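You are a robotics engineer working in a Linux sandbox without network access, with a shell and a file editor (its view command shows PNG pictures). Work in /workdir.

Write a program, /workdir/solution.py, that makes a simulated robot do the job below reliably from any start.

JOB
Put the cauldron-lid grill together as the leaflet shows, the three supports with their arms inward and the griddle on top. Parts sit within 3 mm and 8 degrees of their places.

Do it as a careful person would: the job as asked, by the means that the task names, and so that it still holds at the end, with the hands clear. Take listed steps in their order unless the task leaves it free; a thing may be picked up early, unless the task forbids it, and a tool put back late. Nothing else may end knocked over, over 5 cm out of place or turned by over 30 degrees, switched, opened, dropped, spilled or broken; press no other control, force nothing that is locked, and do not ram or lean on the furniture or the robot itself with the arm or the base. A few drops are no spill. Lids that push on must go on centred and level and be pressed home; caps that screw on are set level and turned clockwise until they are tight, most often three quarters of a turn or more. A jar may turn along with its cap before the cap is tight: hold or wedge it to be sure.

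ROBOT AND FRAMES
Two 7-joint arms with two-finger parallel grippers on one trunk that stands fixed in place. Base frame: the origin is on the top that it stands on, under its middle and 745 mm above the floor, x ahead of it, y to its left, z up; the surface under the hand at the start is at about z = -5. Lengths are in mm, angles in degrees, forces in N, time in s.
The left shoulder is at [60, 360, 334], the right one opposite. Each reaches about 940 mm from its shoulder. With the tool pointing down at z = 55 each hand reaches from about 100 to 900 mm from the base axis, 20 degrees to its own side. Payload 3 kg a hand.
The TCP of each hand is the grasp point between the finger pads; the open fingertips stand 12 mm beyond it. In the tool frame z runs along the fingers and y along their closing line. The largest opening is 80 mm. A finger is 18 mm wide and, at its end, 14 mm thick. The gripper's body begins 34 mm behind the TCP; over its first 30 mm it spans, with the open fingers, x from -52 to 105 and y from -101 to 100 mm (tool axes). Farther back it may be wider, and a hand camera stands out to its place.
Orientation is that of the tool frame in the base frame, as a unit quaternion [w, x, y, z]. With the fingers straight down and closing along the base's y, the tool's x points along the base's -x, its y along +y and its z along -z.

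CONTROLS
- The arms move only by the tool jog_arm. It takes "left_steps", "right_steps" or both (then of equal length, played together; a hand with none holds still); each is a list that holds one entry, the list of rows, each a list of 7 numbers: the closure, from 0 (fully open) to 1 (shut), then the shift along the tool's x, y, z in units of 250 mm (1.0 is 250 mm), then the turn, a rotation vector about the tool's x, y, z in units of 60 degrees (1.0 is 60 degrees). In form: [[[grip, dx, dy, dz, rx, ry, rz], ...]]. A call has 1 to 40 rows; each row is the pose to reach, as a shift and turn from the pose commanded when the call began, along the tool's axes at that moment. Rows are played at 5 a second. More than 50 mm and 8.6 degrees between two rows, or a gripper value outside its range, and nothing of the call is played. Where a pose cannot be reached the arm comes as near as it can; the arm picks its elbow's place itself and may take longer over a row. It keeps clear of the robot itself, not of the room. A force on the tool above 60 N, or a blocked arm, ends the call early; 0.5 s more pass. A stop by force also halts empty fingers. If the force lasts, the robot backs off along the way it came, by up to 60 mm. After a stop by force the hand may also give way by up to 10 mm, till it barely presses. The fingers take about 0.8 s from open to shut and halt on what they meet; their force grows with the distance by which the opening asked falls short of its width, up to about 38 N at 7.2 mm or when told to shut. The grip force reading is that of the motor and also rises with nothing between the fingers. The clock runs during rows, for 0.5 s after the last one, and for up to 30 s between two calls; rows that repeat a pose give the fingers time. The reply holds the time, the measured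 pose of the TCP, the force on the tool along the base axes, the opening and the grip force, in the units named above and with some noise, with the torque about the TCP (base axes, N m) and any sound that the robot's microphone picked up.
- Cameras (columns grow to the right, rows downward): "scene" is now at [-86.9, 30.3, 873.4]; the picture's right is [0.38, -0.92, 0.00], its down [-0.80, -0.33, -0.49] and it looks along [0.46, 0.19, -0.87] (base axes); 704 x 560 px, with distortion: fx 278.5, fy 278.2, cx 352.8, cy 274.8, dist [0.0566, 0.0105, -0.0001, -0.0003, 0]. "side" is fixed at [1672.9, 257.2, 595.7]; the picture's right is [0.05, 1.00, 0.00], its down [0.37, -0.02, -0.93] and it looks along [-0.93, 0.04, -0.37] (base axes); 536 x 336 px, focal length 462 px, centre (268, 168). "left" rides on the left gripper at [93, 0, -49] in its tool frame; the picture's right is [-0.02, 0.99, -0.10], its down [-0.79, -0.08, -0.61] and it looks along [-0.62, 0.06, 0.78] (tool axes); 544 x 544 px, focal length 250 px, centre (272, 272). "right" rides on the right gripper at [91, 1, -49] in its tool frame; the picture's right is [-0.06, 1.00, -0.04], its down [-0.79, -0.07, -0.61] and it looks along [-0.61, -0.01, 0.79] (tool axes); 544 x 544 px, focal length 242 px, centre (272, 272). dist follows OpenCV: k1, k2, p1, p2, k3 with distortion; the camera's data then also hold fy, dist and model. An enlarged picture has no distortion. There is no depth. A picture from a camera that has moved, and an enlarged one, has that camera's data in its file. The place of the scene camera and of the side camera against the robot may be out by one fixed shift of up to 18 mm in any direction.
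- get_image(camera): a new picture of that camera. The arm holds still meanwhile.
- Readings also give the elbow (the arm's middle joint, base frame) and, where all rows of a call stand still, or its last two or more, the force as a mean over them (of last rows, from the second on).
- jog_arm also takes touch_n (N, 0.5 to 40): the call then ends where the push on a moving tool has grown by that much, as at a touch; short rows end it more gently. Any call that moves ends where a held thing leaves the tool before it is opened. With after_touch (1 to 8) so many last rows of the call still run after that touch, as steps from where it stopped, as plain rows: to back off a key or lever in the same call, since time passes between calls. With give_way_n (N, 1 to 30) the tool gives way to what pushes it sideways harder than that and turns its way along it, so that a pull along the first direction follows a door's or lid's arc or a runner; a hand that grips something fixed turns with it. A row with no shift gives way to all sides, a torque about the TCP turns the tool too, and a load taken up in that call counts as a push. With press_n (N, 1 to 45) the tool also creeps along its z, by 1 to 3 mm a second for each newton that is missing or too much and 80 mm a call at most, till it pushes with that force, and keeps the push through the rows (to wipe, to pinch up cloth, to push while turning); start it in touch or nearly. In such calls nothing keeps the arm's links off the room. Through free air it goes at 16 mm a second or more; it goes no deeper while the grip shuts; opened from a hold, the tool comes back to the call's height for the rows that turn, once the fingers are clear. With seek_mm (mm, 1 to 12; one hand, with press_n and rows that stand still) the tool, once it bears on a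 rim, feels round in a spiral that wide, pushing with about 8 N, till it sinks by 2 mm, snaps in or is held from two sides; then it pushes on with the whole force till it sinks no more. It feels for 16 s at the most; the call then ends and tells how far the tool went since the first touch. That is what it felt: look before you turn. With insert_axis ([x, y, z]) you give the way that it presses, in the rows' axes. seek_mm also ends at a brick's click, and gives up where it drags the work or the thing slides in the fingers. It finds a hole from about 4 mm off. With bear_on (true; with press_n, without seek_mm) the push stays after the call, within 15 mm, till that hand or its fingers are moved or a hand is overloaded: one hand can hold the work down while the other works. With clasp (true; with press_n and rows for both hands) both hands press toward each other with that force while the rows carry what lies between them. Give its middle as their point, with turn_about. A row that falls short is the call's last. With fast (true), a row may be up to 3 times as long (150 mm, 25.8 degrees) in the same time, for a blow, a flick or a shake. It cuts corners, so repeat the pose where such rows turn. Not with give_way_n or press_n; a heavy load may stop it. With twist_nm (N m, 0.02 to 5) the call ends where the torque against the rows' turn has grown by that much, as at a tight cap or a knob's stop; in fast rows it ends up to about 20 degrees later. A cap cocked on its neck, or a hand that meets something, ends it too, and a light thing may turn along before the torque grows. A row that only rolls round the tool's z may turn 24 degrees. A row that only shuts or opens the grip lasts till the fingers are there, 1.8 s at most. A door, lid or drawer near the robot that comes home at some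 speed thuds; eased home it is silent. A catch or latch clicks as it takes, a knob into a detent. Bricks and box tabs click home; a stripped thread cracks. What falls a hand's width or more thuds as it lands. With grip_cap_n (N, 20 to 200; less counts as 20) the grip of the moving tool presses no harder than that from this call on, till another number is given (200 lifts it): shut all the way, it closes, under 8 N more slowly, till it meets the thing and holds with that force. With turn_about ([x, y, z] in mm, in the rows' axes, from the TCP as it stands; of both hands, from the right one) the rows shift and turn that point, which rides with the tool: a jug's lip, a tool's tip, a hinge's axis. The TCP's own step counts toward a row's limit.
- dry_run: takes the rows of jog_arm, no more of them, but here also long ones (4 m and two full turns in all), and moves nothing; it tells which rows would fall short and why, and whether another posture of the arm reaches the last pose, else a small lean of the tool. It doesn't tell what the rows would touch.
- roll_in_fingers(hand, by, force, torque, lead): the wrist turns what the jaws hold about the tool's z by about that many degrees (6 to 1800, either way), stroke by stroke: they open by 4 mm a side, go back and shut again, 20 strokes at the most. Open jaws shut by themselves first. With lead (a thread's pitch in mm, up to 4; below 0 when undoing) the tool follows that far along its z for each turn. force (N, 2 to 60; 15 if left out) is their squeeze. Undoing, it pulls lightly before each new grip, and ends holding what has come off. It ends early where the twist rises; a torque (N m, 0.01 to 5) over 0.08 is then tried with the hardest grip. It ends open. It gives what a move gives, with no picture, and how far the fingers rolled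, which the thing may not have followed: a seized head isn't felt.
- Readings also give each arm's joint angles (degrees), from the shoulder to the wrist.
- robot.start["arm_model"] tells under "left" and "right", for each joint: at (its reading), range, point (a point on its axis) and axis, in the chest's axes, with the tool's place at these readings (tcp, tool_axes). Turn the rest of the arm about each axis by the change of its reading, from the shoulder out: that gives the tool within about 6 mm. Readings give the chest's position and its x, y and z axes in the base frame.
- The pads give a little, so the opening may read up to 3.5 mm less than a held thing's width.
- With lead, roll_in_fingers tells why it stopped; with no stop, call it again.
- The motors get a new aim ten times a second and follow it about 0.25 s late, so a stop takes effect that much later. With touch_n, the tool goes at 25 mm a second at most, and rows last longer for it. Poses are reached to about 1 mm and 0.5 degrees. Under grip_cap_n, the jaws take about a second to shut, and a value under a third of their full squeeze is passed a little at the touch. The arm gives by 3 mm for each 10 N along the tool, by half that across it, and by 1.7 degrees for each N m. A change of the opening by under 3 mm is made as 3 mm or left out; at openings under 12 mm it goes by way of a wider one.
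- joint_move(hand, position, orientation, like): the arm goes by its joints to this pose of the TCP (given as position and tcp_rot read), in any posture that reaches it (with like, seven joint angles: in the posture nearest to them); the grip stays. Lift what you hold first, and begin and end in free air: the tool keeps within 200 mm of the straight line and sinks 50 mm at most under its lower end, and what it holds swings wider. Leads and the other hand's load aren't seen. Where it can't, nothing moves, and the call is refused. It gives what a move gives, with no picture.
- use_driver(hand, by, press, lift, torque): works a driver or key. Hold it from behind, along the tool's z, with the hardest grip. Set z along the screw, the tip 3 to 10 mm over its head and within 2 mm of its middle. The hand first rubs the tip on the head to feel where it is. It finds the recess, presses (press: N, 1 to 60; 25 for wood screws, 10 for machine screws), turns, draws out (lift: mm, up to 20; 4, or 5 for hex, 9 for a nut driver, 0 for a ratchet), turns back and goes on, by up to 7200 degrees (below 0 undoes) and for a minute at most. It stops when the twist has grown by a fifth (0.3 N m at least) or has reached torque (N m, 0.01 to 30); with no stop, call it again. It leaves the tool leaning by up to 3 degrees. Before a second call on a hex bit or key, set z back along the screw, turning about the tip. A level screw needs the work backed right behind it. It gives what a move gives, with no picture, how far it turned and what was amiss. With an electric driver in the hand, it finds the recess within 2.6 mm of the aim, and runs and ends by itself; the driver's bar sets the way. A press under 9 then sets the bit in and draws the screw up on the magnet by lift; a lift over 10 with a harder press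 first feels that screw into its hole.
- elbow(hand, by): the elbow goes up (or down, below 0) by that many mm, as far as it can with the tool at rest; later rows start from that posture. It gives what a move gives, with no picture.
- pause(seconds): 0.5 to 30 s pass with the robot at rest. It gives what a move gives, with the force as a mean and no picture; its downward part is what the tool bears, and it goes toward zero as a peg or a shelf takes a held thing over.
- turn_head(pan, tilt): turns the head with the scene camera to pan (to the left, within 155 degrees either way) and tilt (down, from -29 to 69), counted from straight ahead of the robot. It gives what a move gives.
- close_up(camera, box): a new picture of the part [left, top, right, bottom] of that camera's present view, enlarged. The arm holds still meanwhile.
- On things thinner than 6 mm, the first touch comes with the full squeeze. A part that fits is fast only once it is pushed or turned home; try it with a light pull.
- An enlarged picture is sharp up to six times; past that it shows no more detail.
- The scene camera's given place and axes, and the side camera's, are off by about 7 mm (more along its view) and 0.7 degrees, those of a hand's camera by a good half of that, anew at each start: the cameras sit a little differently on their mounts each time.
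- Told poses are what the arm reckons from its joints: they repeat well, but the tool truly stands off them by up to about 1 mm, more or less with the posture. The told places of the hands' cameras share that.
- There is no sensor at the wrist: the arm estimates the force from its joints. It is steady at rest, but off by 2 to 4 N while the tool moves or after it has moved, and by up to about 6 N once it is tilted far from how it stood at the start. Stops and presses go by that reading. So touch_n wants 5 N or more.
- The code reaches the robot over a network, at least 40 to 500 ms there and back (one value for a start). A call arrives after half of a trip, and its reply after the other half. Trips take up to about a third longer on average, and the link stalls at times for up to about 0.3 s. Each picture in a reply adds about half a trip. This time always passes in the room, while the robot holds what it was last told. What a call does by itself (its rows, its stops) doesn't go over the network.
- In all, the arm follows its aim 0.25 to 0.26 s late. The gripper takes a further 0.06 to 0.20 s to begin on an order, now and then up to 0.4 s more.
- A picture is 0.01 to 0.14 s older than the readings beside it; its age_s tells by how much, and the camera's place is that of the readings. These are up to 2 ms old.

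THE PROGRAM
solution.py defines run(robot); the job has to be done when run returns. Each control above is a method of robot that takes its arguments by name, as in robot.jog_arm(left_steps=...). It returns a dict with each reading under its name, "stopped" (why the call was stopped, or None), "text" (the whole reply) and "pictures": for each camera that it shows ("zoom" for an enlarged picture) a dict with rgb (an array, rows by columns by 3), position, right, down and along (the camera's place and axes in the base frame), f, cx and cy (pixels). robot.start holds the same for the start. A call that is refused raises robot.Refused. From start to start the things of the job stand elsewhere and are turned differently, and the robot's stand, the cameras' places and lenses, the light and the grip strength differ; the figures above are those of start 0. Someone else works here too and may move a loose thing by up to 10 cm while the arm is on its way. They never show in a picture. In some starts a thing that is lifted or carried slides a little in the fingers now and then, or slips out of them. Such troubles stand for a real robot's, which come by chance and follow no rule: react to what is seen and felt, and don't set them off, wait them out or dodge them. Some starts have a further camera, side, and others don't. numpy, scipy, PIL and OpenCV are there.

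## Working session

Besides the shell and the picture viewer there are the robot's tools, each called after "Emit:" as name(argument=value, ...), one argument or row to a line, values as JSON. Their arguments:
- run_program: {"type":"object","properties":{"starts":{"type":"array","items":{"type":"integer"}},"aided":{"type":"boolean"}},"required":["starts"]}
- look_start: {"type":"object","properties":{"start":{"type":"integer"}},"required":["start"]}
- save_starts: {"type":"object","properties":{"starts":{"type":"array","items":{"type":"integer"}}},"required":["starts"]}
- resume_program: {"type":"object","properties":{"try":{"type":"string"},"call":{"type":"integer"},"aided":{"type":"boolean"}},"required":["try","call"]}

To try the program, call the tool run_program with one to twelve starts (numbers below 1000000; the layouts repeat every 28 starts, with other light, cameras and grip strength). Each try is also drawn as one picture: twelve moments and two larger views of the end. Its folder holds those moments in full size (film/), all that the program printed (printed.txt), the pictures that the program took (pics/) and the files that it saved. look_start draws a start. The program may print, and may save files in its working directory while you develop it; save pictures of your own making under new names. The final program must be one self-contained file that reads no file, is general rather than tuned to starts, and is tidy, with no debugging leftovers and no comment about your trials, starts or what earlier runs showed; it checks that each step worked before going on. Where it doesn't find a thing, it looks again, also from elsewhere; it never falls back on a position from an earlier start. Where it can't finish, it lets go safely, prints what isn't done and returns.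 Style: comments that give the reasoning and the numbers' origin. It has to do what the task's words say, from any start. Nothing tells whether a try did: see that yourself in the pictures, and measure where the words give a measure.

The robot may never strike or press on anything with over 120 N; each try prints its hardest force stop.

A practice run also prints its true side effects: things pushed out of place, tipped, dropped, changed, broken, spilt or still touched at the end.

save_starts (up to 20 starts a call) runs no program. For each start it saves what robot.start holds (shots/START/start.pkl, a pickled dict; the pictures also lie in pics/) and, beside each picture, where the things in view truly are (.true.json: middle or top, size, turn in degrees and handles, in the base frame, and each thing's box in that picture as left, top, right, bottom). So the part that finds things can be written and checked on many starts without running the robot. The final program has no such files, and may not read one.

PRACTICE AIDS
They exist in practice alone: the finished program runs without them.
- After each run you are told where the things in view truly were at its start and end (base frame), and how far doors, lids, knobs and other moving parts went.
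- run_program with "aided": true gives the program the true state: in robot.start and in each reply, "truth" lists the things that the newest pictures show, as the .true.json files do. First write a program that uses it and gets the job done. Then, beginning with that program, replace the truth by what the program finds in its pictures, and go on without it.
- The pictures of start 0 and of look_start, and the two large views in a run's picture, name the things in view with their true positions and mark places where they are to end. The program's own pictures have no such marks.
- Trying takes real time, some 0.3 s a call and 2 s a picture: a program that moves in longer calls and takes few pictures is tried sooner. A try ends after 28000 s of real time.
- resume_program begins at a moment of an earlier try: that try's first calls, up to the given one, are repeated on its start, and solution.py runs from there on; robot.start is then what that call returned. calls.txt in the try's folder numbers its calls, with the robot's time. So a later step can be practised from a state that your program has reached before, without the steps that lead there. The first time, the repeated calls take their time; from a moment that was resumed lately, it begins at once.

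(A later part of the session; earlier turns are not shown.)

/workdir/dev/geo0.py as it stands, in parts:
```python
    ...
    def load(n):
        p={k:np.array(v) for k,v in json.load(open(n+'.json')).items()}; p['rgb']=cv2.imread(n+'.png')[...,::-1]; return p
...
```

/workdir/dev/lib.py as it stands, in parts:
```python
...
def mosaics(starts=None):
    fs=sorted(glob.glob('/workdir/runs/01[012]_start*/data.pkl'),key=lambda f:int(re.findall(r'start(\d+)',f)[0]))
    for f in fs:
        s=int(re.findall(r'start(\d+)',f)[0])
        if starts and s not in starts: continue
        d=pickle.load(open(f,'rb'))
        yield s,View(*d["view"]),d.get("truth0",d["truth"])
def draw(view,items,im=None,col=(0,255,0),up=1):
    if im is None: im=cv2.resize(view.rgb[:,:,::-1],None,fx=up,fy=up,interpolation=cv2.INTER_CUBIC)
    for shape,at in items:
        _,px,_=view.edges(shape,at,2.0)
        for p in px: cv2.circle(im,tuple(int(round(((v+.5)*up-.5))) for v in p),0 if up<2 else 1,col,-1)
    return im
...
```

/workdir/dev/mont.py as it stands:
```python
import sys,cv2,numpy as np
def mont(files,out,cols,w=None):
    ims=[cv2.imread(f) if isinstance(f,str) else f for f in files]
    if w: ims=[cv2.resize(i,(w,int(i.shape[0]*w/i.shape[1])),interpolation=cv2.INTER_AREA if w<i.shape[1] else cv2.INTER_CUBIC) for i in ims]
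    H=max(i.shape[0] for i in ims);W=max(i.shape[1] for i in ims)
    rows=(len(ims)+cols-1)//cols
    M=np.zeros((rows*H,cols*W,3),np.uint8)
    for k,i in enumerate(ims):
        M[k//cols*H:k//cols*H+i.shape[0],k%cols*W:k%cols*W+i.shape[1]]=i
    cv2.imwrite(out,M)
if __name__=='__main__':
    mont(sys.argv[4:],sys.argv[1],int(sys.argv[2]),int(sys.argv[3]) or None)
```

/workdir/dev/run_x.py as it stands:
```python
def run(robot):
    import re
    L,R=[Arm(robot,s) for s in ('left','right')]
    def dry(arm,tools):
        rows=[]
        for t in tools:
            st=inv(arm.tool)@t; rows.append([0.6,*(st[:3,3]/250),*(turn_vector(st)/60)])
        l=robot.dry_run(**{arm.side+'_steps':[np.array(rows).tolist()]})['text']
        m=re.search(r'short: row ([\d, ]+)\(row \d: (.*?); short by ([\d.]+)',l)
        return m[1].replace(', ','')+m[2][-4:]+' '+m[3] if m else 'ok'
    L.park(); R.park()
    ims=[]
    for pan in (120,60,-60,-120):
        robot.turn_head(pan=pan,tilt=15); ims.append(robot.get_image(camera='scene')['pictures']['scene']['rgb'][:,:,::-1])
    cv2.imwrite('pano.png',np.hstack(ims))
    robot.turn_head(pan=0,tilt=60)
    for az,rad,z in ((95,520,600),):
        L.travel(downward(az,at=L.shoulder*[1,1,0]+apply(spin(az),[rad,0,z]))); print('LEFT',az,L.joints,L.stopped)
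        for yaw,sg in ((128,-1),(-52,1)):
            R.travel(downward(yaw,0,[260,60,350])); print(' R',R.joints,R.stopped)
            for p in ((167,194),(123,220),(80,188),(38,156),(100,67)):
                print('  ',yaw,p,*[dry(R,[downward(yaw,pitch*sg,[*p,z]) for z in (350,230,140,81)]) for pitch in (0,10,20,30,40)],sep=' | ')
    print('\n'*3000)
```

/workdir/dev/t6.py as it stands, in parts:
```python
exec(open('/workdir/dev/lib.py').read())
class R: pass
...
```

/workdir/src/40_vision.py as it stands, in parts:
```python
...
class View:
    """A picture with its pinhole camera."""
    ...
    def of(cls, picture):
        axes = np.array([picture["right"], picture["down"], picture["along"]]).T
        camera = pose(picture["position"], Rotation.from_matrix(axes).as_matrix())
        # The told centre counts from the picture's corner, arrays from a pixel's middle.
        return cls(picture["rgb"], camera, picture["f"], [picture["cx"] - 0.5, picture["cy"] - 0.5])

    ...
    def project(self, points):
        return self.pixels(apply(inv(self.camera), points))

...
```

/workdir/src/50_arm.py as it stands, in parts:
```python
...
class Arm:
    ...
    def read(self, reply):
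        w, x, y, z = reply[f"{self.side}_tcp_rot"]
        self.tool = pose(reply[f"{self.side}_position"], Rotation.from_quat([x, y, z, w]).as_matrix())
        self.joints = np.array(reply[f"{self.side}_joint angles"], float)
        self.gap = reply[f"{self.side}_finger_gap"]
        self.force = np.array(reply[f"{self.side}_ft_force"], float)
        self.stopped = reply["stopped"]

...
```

View /workdir/dev/m.png

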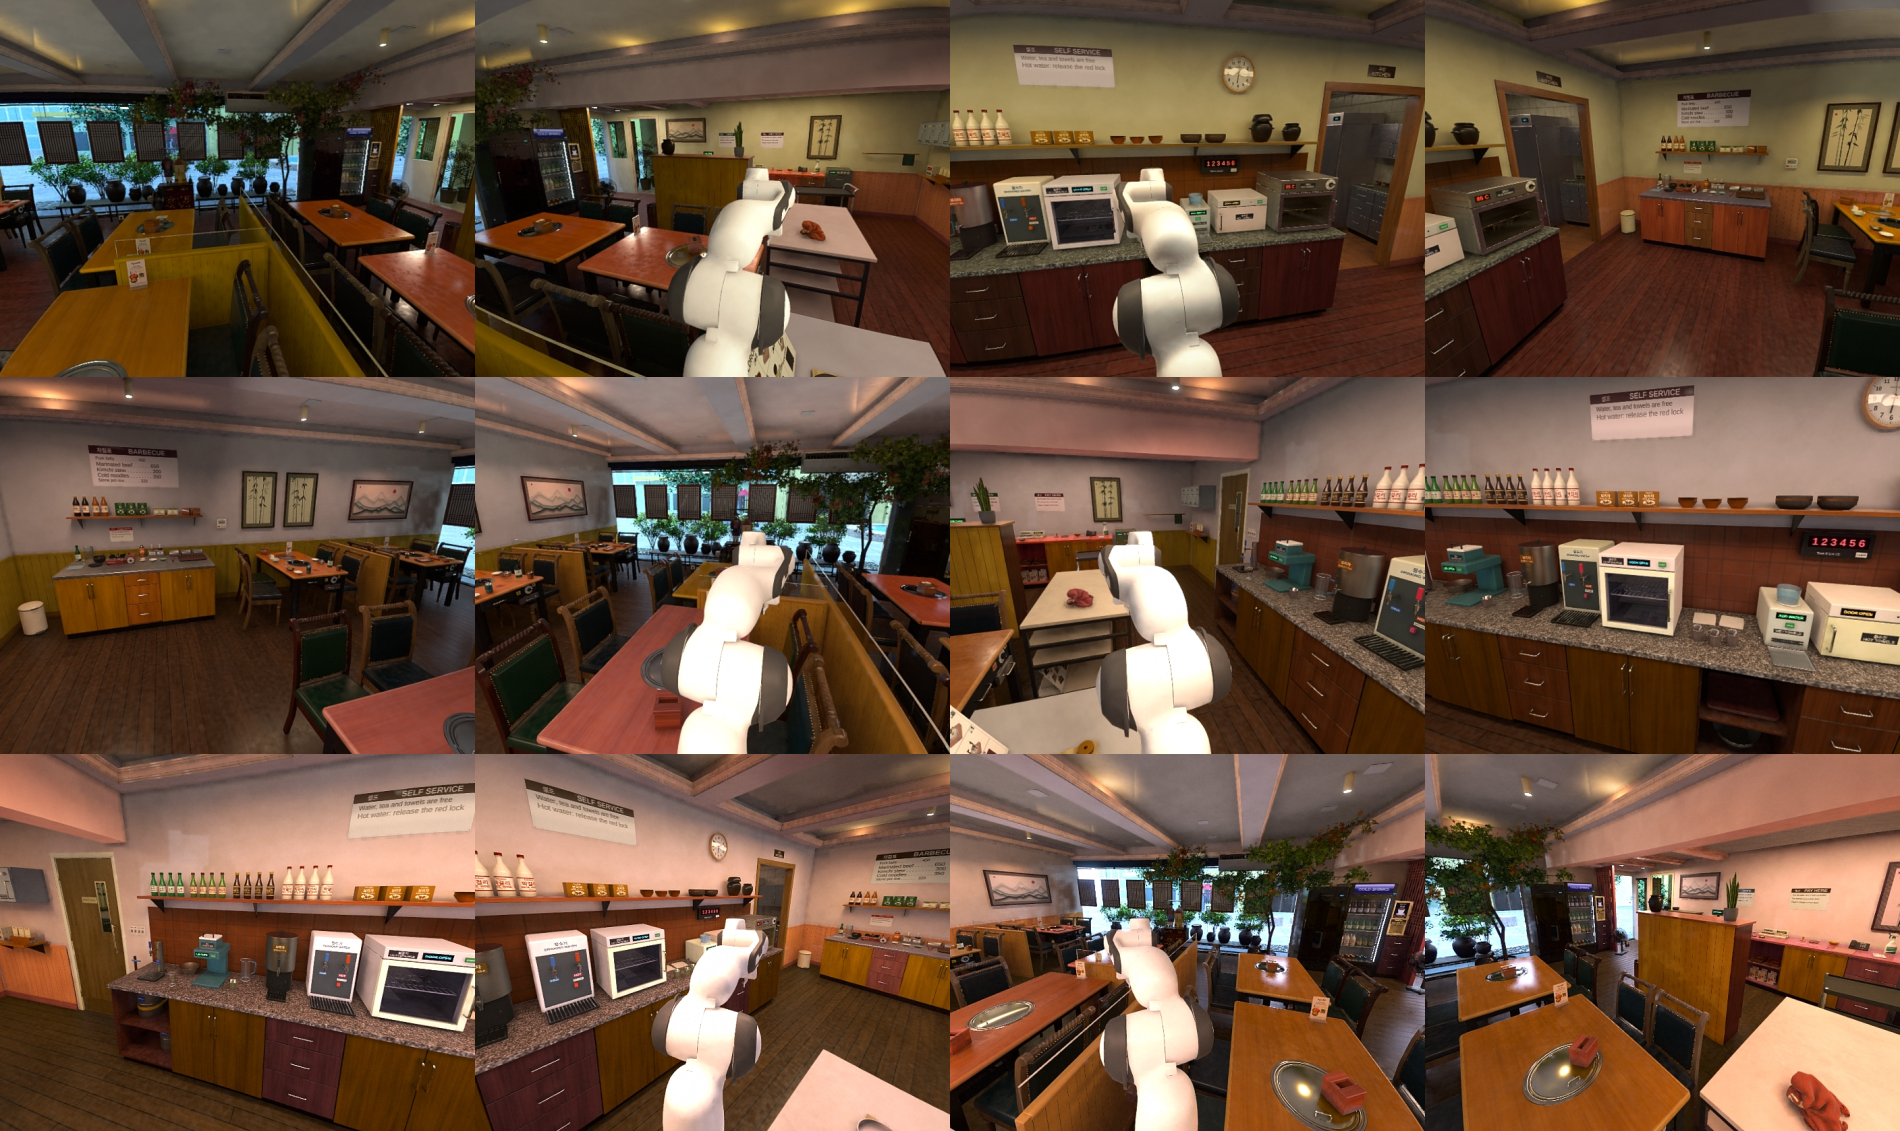

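```bash
cd /workdir && cat > dev/t5.py <<'E'
exec(open('/workdir/dev/lib.py').read())
s,v,truth=next(mosaics([12]))
st=pickle.load(open('shots/12/start.pkl','rb'))
w=View.of(st['pictures']['side'])
a=draw(View(v.rgb[:560,:900],v.camera,v.f,v.centre),[]); 
b=draw(w,[],up=2)
for px in ((30,45),(340,290)):
    ray=v.camera[:3,:3]@np.r_[(np.array(px)-v.centre)/v.f,1]
    for z in range(200,601,50):
        p=v.camera[:3,3]+ray*(z-v.camera[2,3])/ray[2]
        q=((w.project(p)+.5)*2).astype(int); cv2.circle(b,tuple(q),2,(0,255,0),-1); cv2.putText(b,str(z),tuple(q+[5,4]),0,.4,(0,255,0))
    cv2.circle(a,px,4,(0,255,0))
mont([a,b],'dev/m.png',2)
E
python3 dev/t5.py
```

```text
(no output)
```

View /workdir/dev/m.png

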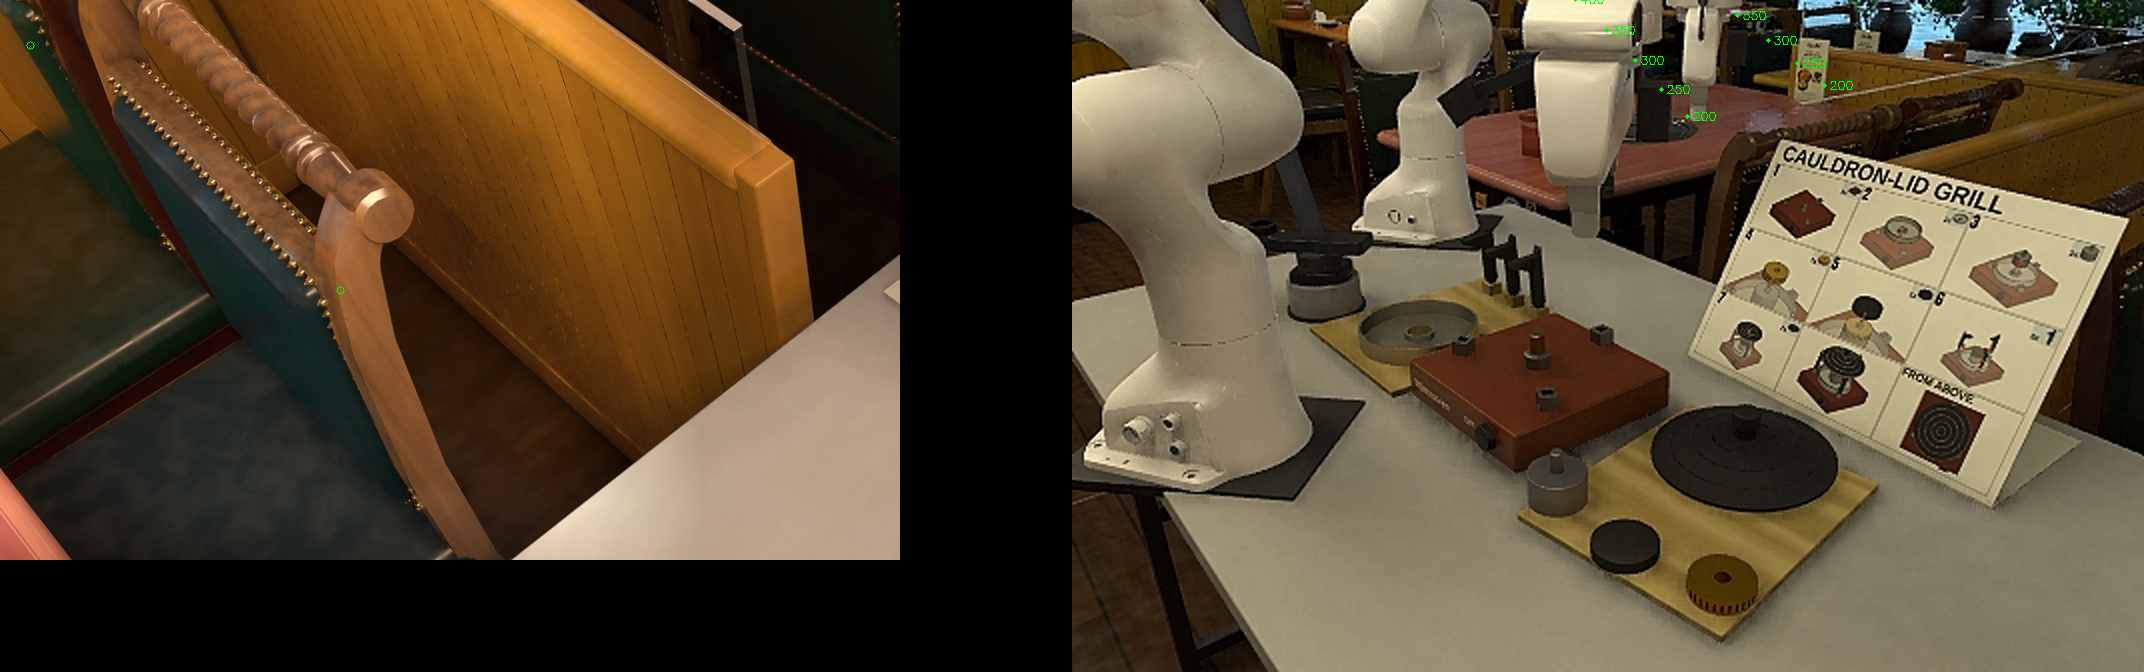

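```bash
cd /workdir && wc -l src/*.py dev/*.py && cat dev/build.sh
```

```text
   67 src/10_geom.py
  119 src/20_solid.py
  138 src/30_shapes.py
  185 src/40_vision.py
  144 src/45_find.py
  215 src/50_arm.py
   33 src/55_calib.py
  100 src/60_plan.py
  264 src/70_job.py
   73 dev/base.py
    6 dev/g5.py
   30 dev/geo0.py
   53 dev/geo1.py
   26 dev/geo2.py
   37 dev/geo3.py
   20 dev/geo4.py
   67 dev/hooks.py
   31 dev/lib.py
   12 dev/mont.py
    8 dev/run_collect.py
   23 dev/run_x.py
   10 dev/summ.py
   14 dev/t1.py
   22 dev/t2.py
   20 dev/t3.py
   13 dev/t4.py
   13 dev/t5.py
   33 dev/t6.py
 1776 total
#!/bin/bash
cd /workdir; cat src/*.py > solution.py
[ "$1" = dev ] && cat dev/hooks.py >> solution.py
python3 -c "exec(open('/workdir/solution.py').read())"
```

```bash
cd /workdir && cat src/10_geom.py src/20_solid.py src/30_shapes.py
```

```text
import functools
import itertools
from dataclasses import dataclass

import cv2
import numpy as np
from scipy.optimize import least_squares
from scipy.spatial import ConvexHull
from scipy.spatial.transform import Rotation

# ------------------------------------------------------------------ frames
# Poses are 4 x 4 matrices; lengths are in mm and angles in degrees.

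UP = np.array([0.0, 0.0, 1.0])
norm = np.linalg.norm
inv = np.linalg.inv


def unit(v):
    v = np.asarray(v, float)
    return v / np.maximum(norm(v, axis=-1, keepdims=True), 1e-9)


def turn_matrix(v):
    return Rotation.from_rotvec(np.asarray(v, float), degrees=True).as_matrix()


def turn_vector(m):
    return Rotation.from_matrix(m[..., :3, :3]).as_rotvec(degrees=True)


def pose(at=(0, 0, 0), turn=(0, 0, 0)):
    """A pose from a place and a rotation vector or matrix."""
    m = np.eye(4)
    m[:3, :3] = turn[:3, :3] if np.ndim(turn) == 2 else turn_matrix(turn)
    m[:3, 3] = at
    return m


def spin(angle):
    return pose(turn=[0, 0, angle])


def apply(m, points):
    return np.asarray(points) @ m[:3, :3].T + m[:3, 3]


def moved(m, shift=(0, 0, 0), turn=(0, 0, 0)):
    """The pose shifted, and turned about its own origin, along the outer frame's axes."""
    return pose(m[:3, 3] + shift, turn_matrix(turn) @ m[:3, :3])


def heading(v):
    return np.degrees(np.arctan2(v[1], v[0]))


def angle_between(a, b):
    return np.degrees(np.arccos(np.clip(unit(a) @ unit(b), -1, 1)))


def spread(a, b, step):
    """Points about a step apart between a and b, clear of both ends."""
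    a, b = np.asarray(a, float), np.asarray(b, float)
    n = max(1, round(norm(b - a) / step))
    return a + np.outer((np.arange(n) + 0.5) / n, b - a)


# ------------------------------------------------------------------ solids
# Each solid tells its edges as seen from an eye (points and their directions),
# which points it hides from that eye, and how far points are from its surface.

class Lathe:
    """A closed profile of (radius, height) corners, turned about z."""

    def __init__(self, profile, creases):
        self.a = np.array(profile, float)
        self.b = np.roll(self.a, -1, 0)
        self.creases = creases  # the corners that show as circles

    def edges(self, eye, step):
        found = []
        for r, z in self.a[list(self.creases)]:
            t = np.linspace(0, 2 * np.pi, int(np.clip(2 * np.pi * r / step, 16, 160)), False)
            c, s = np.cos(t), np.sin(t)
            found.append(np.c_[r * c, r * s, z + 0 * t, -s, c, 0 * t])
        away = np.hypot(*eye[:2])
        for (r, z0), (r1, z1) in zip(self.a, self.b):
            if r == r1 and z1 > z0 + 3 and r < away:  # an outer wall has two outlines
                for side in (-1, 1):
                    t = np.arctan2(eye[1], eye[0]) + side * np.arccos(r / away)
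                    x, y = r * np.cos(t), r * np.sin(t)
                    found.append(spread([x, y, z0, *UP], [x, y, z1, *UP], step))
        return np.vstack(found)

    def hides(self, eye, points):
        ray = unit(eye - points)
        rise = np.where(abs(ray[:, 2:]) < 1e-4, 1e-4, ray[:, 2:])
        (r, z), (dr, dz) = self.a.T, (self.b - self.a).T
        # The ray meets a profile side at the fraction u of it: a quadratic in u.
        t0, dt = (z - points[:, 2:]) / rise, dz / rise
        x, y = points[:, :1] + t0 * ray[:, :1], points[:, 1:2] + t0 * ray[:, 1:2]
        dx, dy = dt * ray[:, :1], dt * ray[:, 1:2]
        a, b, c = dx * dx + dy * dy - dr * dr + 1e-12, x * dx + y * dy - r * dr, x * x + y * y - r * r
        root = b * b - a * c
        hidden = np.zeros(len(points), bool)
        for sign in (-1, 1):
            u = (sign * np.sqrt(abs(root)) - b) / a
            hidden |= ((root > 0) & (u >= 0) & (u <= 1) & (t0 + u * dt > 0.4)).any(1)
        return hidden

    def distance(self, points):
        p = np.c_[np.hypot(points[:, 0], points[:, 1]), points[:, 2]][:, None] - self.a
        side = self.b - self.a
        u = np.clip((p * side).sum(2) / (side * side).sum(1), 0, 1)
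        level = p[..., 1] / (side[:, 1] + 1e-9)
        inside = ((level >= 0) & (level < 1) & (level * side[:, 0] > p[..., 0])).sum(1) % 2
        return norm(p - u[..., None] * side, axis=2).min(1) * (1 - 2 * inside)


class Block:
    """A convex outline of (x, z) corners with a width along y, put at a pose."""

    def __init__(self, outline, width, at=np.eye(4), shows=True):
        near, far = (apply(at, [(x, y, z) for x, z in outline]) for y in (-width / 2, width / 2))
        self.lines = [*zip(near, np.roll(near, 1, 0)), *zip(far, np.roll(far, 1, 0)),
                      *zip(near, far)] if shows else []
        self.faces = np.unique(ConvexHull(np.vstack([near, far])).equations.round(6), axis=0)

    def edges(self, eye, step):
        return line_edges(self.lines, step)

    def hides(self, eye, points):
        out = points @ self.faces[:, :3].T + self.faces[:, 3] + 0.03
        rate = unit(eye - points) @ self.faces[:, :3].T + 1e-9
        t = -out / rate
        return np.where(rate < 0, t, 0).max(1) < np.where(rate > 0, t, 1e9).min(1)

    def distance(self, points):
        out = points @ self.faces[:, :3].T + self.faces[:, 3]
        return out.max(1)


def box(x0, x1, z0, z1):
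    return [(x0, z0), (x1, z0), (x1, z1), (x0, z1)]


def line_edges(lines, step):
    found = [spread([*a, *unit(b - a)], [*b, *unit(b - a)], max(step, norm(b - a) / 40))
             for a, b in lines]
    return np.vstack([np.zeros((0, 6)), *found])


class Shape:
    """Solids, and further straight lines that show on them, all at one scale."""

    def __init__(self, solids, lines=(), scale=1.0):
        self.solids, self.lines, self.scale = solids, lines, scale

    @functools.lru_cache(maxsize=64)
    def scaled(self, scale):
        return Shape(self.solids, self.lines, scale)

    def edges(self, eye, step):
        found = np.vstack([line_edges(self.lines, step),
                           *(s.edges(eye / self.scale, step) for s in self.solids)])
        found[:, :3] *= self.scale
        return found

    def points(self):
        """Points along all edges, for telling extent and collisions."""
        return self.edges(np.array([1e4, 0, 0]), 6.0)[:, :3]

    def hides(self, eye, points):
        return np.any([s.hides(eye / self.scale, points / self.scale) for s in self.solids], 0)

    def distance(self, points):
        return self.scale * np.min([s.distance(points / self.scale) for s in self.solids], 0)


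def gap_between(shape, at, other, other_at):
    """About the least distance between two shapes; below 0 where they overlap."""
    return min(shape.distance(apply(inv(at) @ other_at, other.points)).min(),
               other.distance(apply(inv(other_at) @ at, shape.points)).min())


# ------------------------------------------------------------------ the grill and the hand
# The figures are measured from close pictures of a grill whose deck is 206 mm wide.
# Grills differ in size by one common factor, which the program measures first.
# Each part's origin is the middle of its foot; the body's is the middle of its deck.

def square(half, z, at=np.eye(4)):
    corners = apply(at, [(x, y, z) for x, y in box(-half, half, -half, half)])
    return list(zip(corners, np.roll(corners, 1, 0)))


TABLE_GUESS = -5.0  # good to 10 mm; enough to aim the first close pictures
DECK_HEIGHT = 52.0  # over the table
BOARD_HEIGHT = 10.2  # the boards that the parts are laid out on
SOCKETS = [spin(90 + 120 * i) @ pose([91.0, 0, 0]) for i in range(3)]  # x points outward
DECK = Shape([Block(box(-103, 103, -46, -0.9), 206, shows=False)], square(103.0, -0.9))
BODY = Shape(
    DECK.solids + [Block(box(-9.7, 9.7, 0, 16.3), 19.4, at) for at in SOCKETS]
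    + [Lathe([(0, 0), (14.4, 0), (14.4, 14.3), (12.4, 16.6), (8.15, 16.6), (8.15, 36.8),
              (7.05, 38.3), (0, 38.3)], range(1, 7))],
    DECK.lines + [line for at in SOCKETS for line in square(5.7, 16.3, at)])


# Loose colour tests on log(R, G, B). They only spare the search hopeless places.

def red(c):
    return c[..., 0] - c[..., 1] > 0.3


def brass(c):
    return c[..., 1] - c[..., 2] > 0.5


def grey(c):
    return (c[..., 1] - c[..., 2] < 0.45) & (c[..., 0] - c[..., 1] < 0.5)


def black(c):
    return grey(c) & (c.mean(-1) < np.log(105))


def pale(c):
    return grey(c) & (c.mean(-1) > np.log(100))


def around(radius, z):
    return [(radius, 0, z), (0, radius, z), (-radius, 0, z), (0, -radius, z)]


@dataclass(eq=False)
class Hold:
    """A way to take a part."""
    width: float  # between the fingers
    point: tuple  # where the pads' middles go
    ledge: float = 0  # the height that the fingertips have to stay above
    spins: tuple = tuple(range(0, 360, 15))  # the tool's turns about the part's axis
    cost: float = 0  # for the planner, in degrees of the tool's lean


@dataclass(eq=False)
class Kind:
    name: str
    shape: Shape
    tint: object  # its colour test
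    probes: list  # points inside it, where that colour has to show
    seat: float = 0  # the height of its foot over the deck, once it is in place
    lead: float = 0  # how far it goes down from meeting its pin or socket to its seat
    holds: tuple = ()


GRILL = Kind("grill body", BODY, red, [(x, y, -5) for x, y in box(-85, 85, -85, 85)])
PAN = Kind(  # too wide for the jaws, so it is taken by the collar round its hole
    "drip pan",
    Shape([Lathe([(15.05, 0), (74.15, 0), (74.15, 22.5), (70.9, 22.5), (70.9, 4), (18.4, 4),
                  (18.4, 12.3), (15.05, 12.3)], (0, 1, 2, 3, 6, 7))]),
    grey, around(45, 3), seat=0, lead=38.3, holds=(Hold(36.8, (0, 0, 8), ledge=4),))
HEAD = Kind(
    "burner head",
    Shape([Lathe([(0, 0), (27.65, 0), (27.65, 31.2), (6.15, 31.2), (6.15, 50.9), (0, 52)], range(1, 5))]),
    grey, around(14, 30), seat=16.6, lead=21.7, holds=(Hold(55.6, (0, 0, 22)),))
RING = Kind(
    "flame ring",
    Shape([Lathe([(6.7, 0), (27.8, 0), (27.8, 13.4), (6.7, 13.4)], range(4))]),
    brass, around(17, 12), seat=47.9, lead=20.7, holds=(Hold(55.6, (0, 0, 7)),))
CAP = Kind(
    "burner cap",
    Shape([Lathe([(0, 0), (29.3, 0), (29.3, 11.3), (0, 13.5)], (1, 2))]),
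    black, around(17, 6), seat=61.3, lead=7.3, holds=(Hold(59, (0, 0, 6)),))
SUPPORT = Kind(  # post, arm (along -x), lip and peg
    "lid support",
    Shape([Block(box(-7.25, 7.8, 20.2, 89.1), 12.05),
           Block([(-7.25, 89.1), (-37.2, 89.1), (-37.2, 82.5), (-7.25, 69.2)], 12.05),
           Block([(7.8, 89.1), (7.6, 99.8), (2.7, 93.5), (2.7, 89.1)], 12.05),
           Block(box(-5.05, 5.05, 0, 20.2), 10.1)]),
    black, [(0, 0, 30), (0, 0, 55), (0, 0, 80), (-22, 0, 84)], seat=0, lead=16.3,
    holds=(Hold(12.3, (0, 0, 74), spins=(0, 180)),  # by its cheeks
           Hold(45, (-14.7, 0, 85), spins=(90, 270), cost=25)))  # from its back to its arm's tip
PEGLESS = Shape(SUPPORT.shape.solids[:3])  # what shows of a support in its holder or socket
GRIDDLE = Kind(  # taken by its knob; it goes down between the supports' lips
    "griddle",
    Shape([Lathe([(0, 0), (91.6, 0), (91.6, 5.8), (72.1, 13.2), (51.4, 19.8), (31, 23.6), (10.9, 26),
                  (10.9, 37.6), (14.2, 37.6), (14.2, 53), (0, 53.8)], (1, 2, 3, 4, 9))]),
    black, around(60, 8), seat=89.3, lead=11, holds=(Hold(29, (0, 0, 45)),))

LEAFLET = Kind(  # a sloping card on a stand; its origin is the middle of its lower edge
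    "leaflet",
    Shape([Block([(0, 0), (186, 0), (148, 256)], 405, shows=False)],
          square(1, 0, pose([74, 0, 128], [0, -60, 0]) @ np.diag([148, 202.5, 1, 1]))),
    pale, [(0.578 * z, y, z) for z in (8, 70) for y in (-190, -70, 60, 190)])
LEAFLET_FOOT = Shape(LEAFLET.shape.solids, list(itertools.pairwise(  # its top is often out of sight
    np.array([[50, -202.5, 87], [0, -202.5, 0], [0, 202.5, 0], [50, 202.5, 87]]))))

# The leaflet's steps 2 to 7 (step 1 is the body itself).
STEPS = [PAN, HEAD, RING, CAP, SUPPORT, SUPPORT, SUPPORT, GRIDDLE]

# The hand in its tool frame, from the robot's data and from side views of it.
FINGERTIP = [(-10.5, -6.5), (10.5, -6.5), (10, 9), (6.5, 12), (-6.5, 12), (-10, 9)]
PAD_MIDDLE = 3.0  # beyond the TCP
PALM = Block([(-16, -34), (16, -34), (21, -42), (21, -110), (-21, -110), (-21, -42)], 203)
HAND_REST = Shape([PALM,
                   Block(box(-53, -21, -82, -42), 38),  # the box at its back
                   Block([(21, -100), (21, -80), (92, -42), (106, -42), (118, -72), (95, -90)], 50),
                   Lathe([(0, -290), (46, -290), (46, -148), (90, -148), (90, -108), (0, -108)], (1, 3, 4))])
MAST = Shape([Lathe([(0, 0), (50, 0), (50, 90), (0, 90)], (1, 2)),  # the scene camera's, facing ahead
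              Block(box(-112, 70, 90, 118), 56),
              Block([(-28, 118), (12, 118), (-140, 800), (-180, 800)], 36)])
ARM_BASE = Shape([Lathe([(0, 0), (100, 0), (100, 410), (0, 410)], (1, 2))])


@functools.lru_cache(maxsize=64)
def fingers(opening):
    shank = [(5, -6.5), (14.5, -6.5), (25, -22), (25, -34), (9, -34)]
    solids = []
    for side in (0, 180):
        solids += [Block(FINGERTIP, 13.5, spin(side) @ pose([0, opening / 2 + 6.75, 0])),
                   Block(shank, 22, spin(side + 90) @ pose([opening / 2, 0, 0]))]
    return Shape(solids)
```

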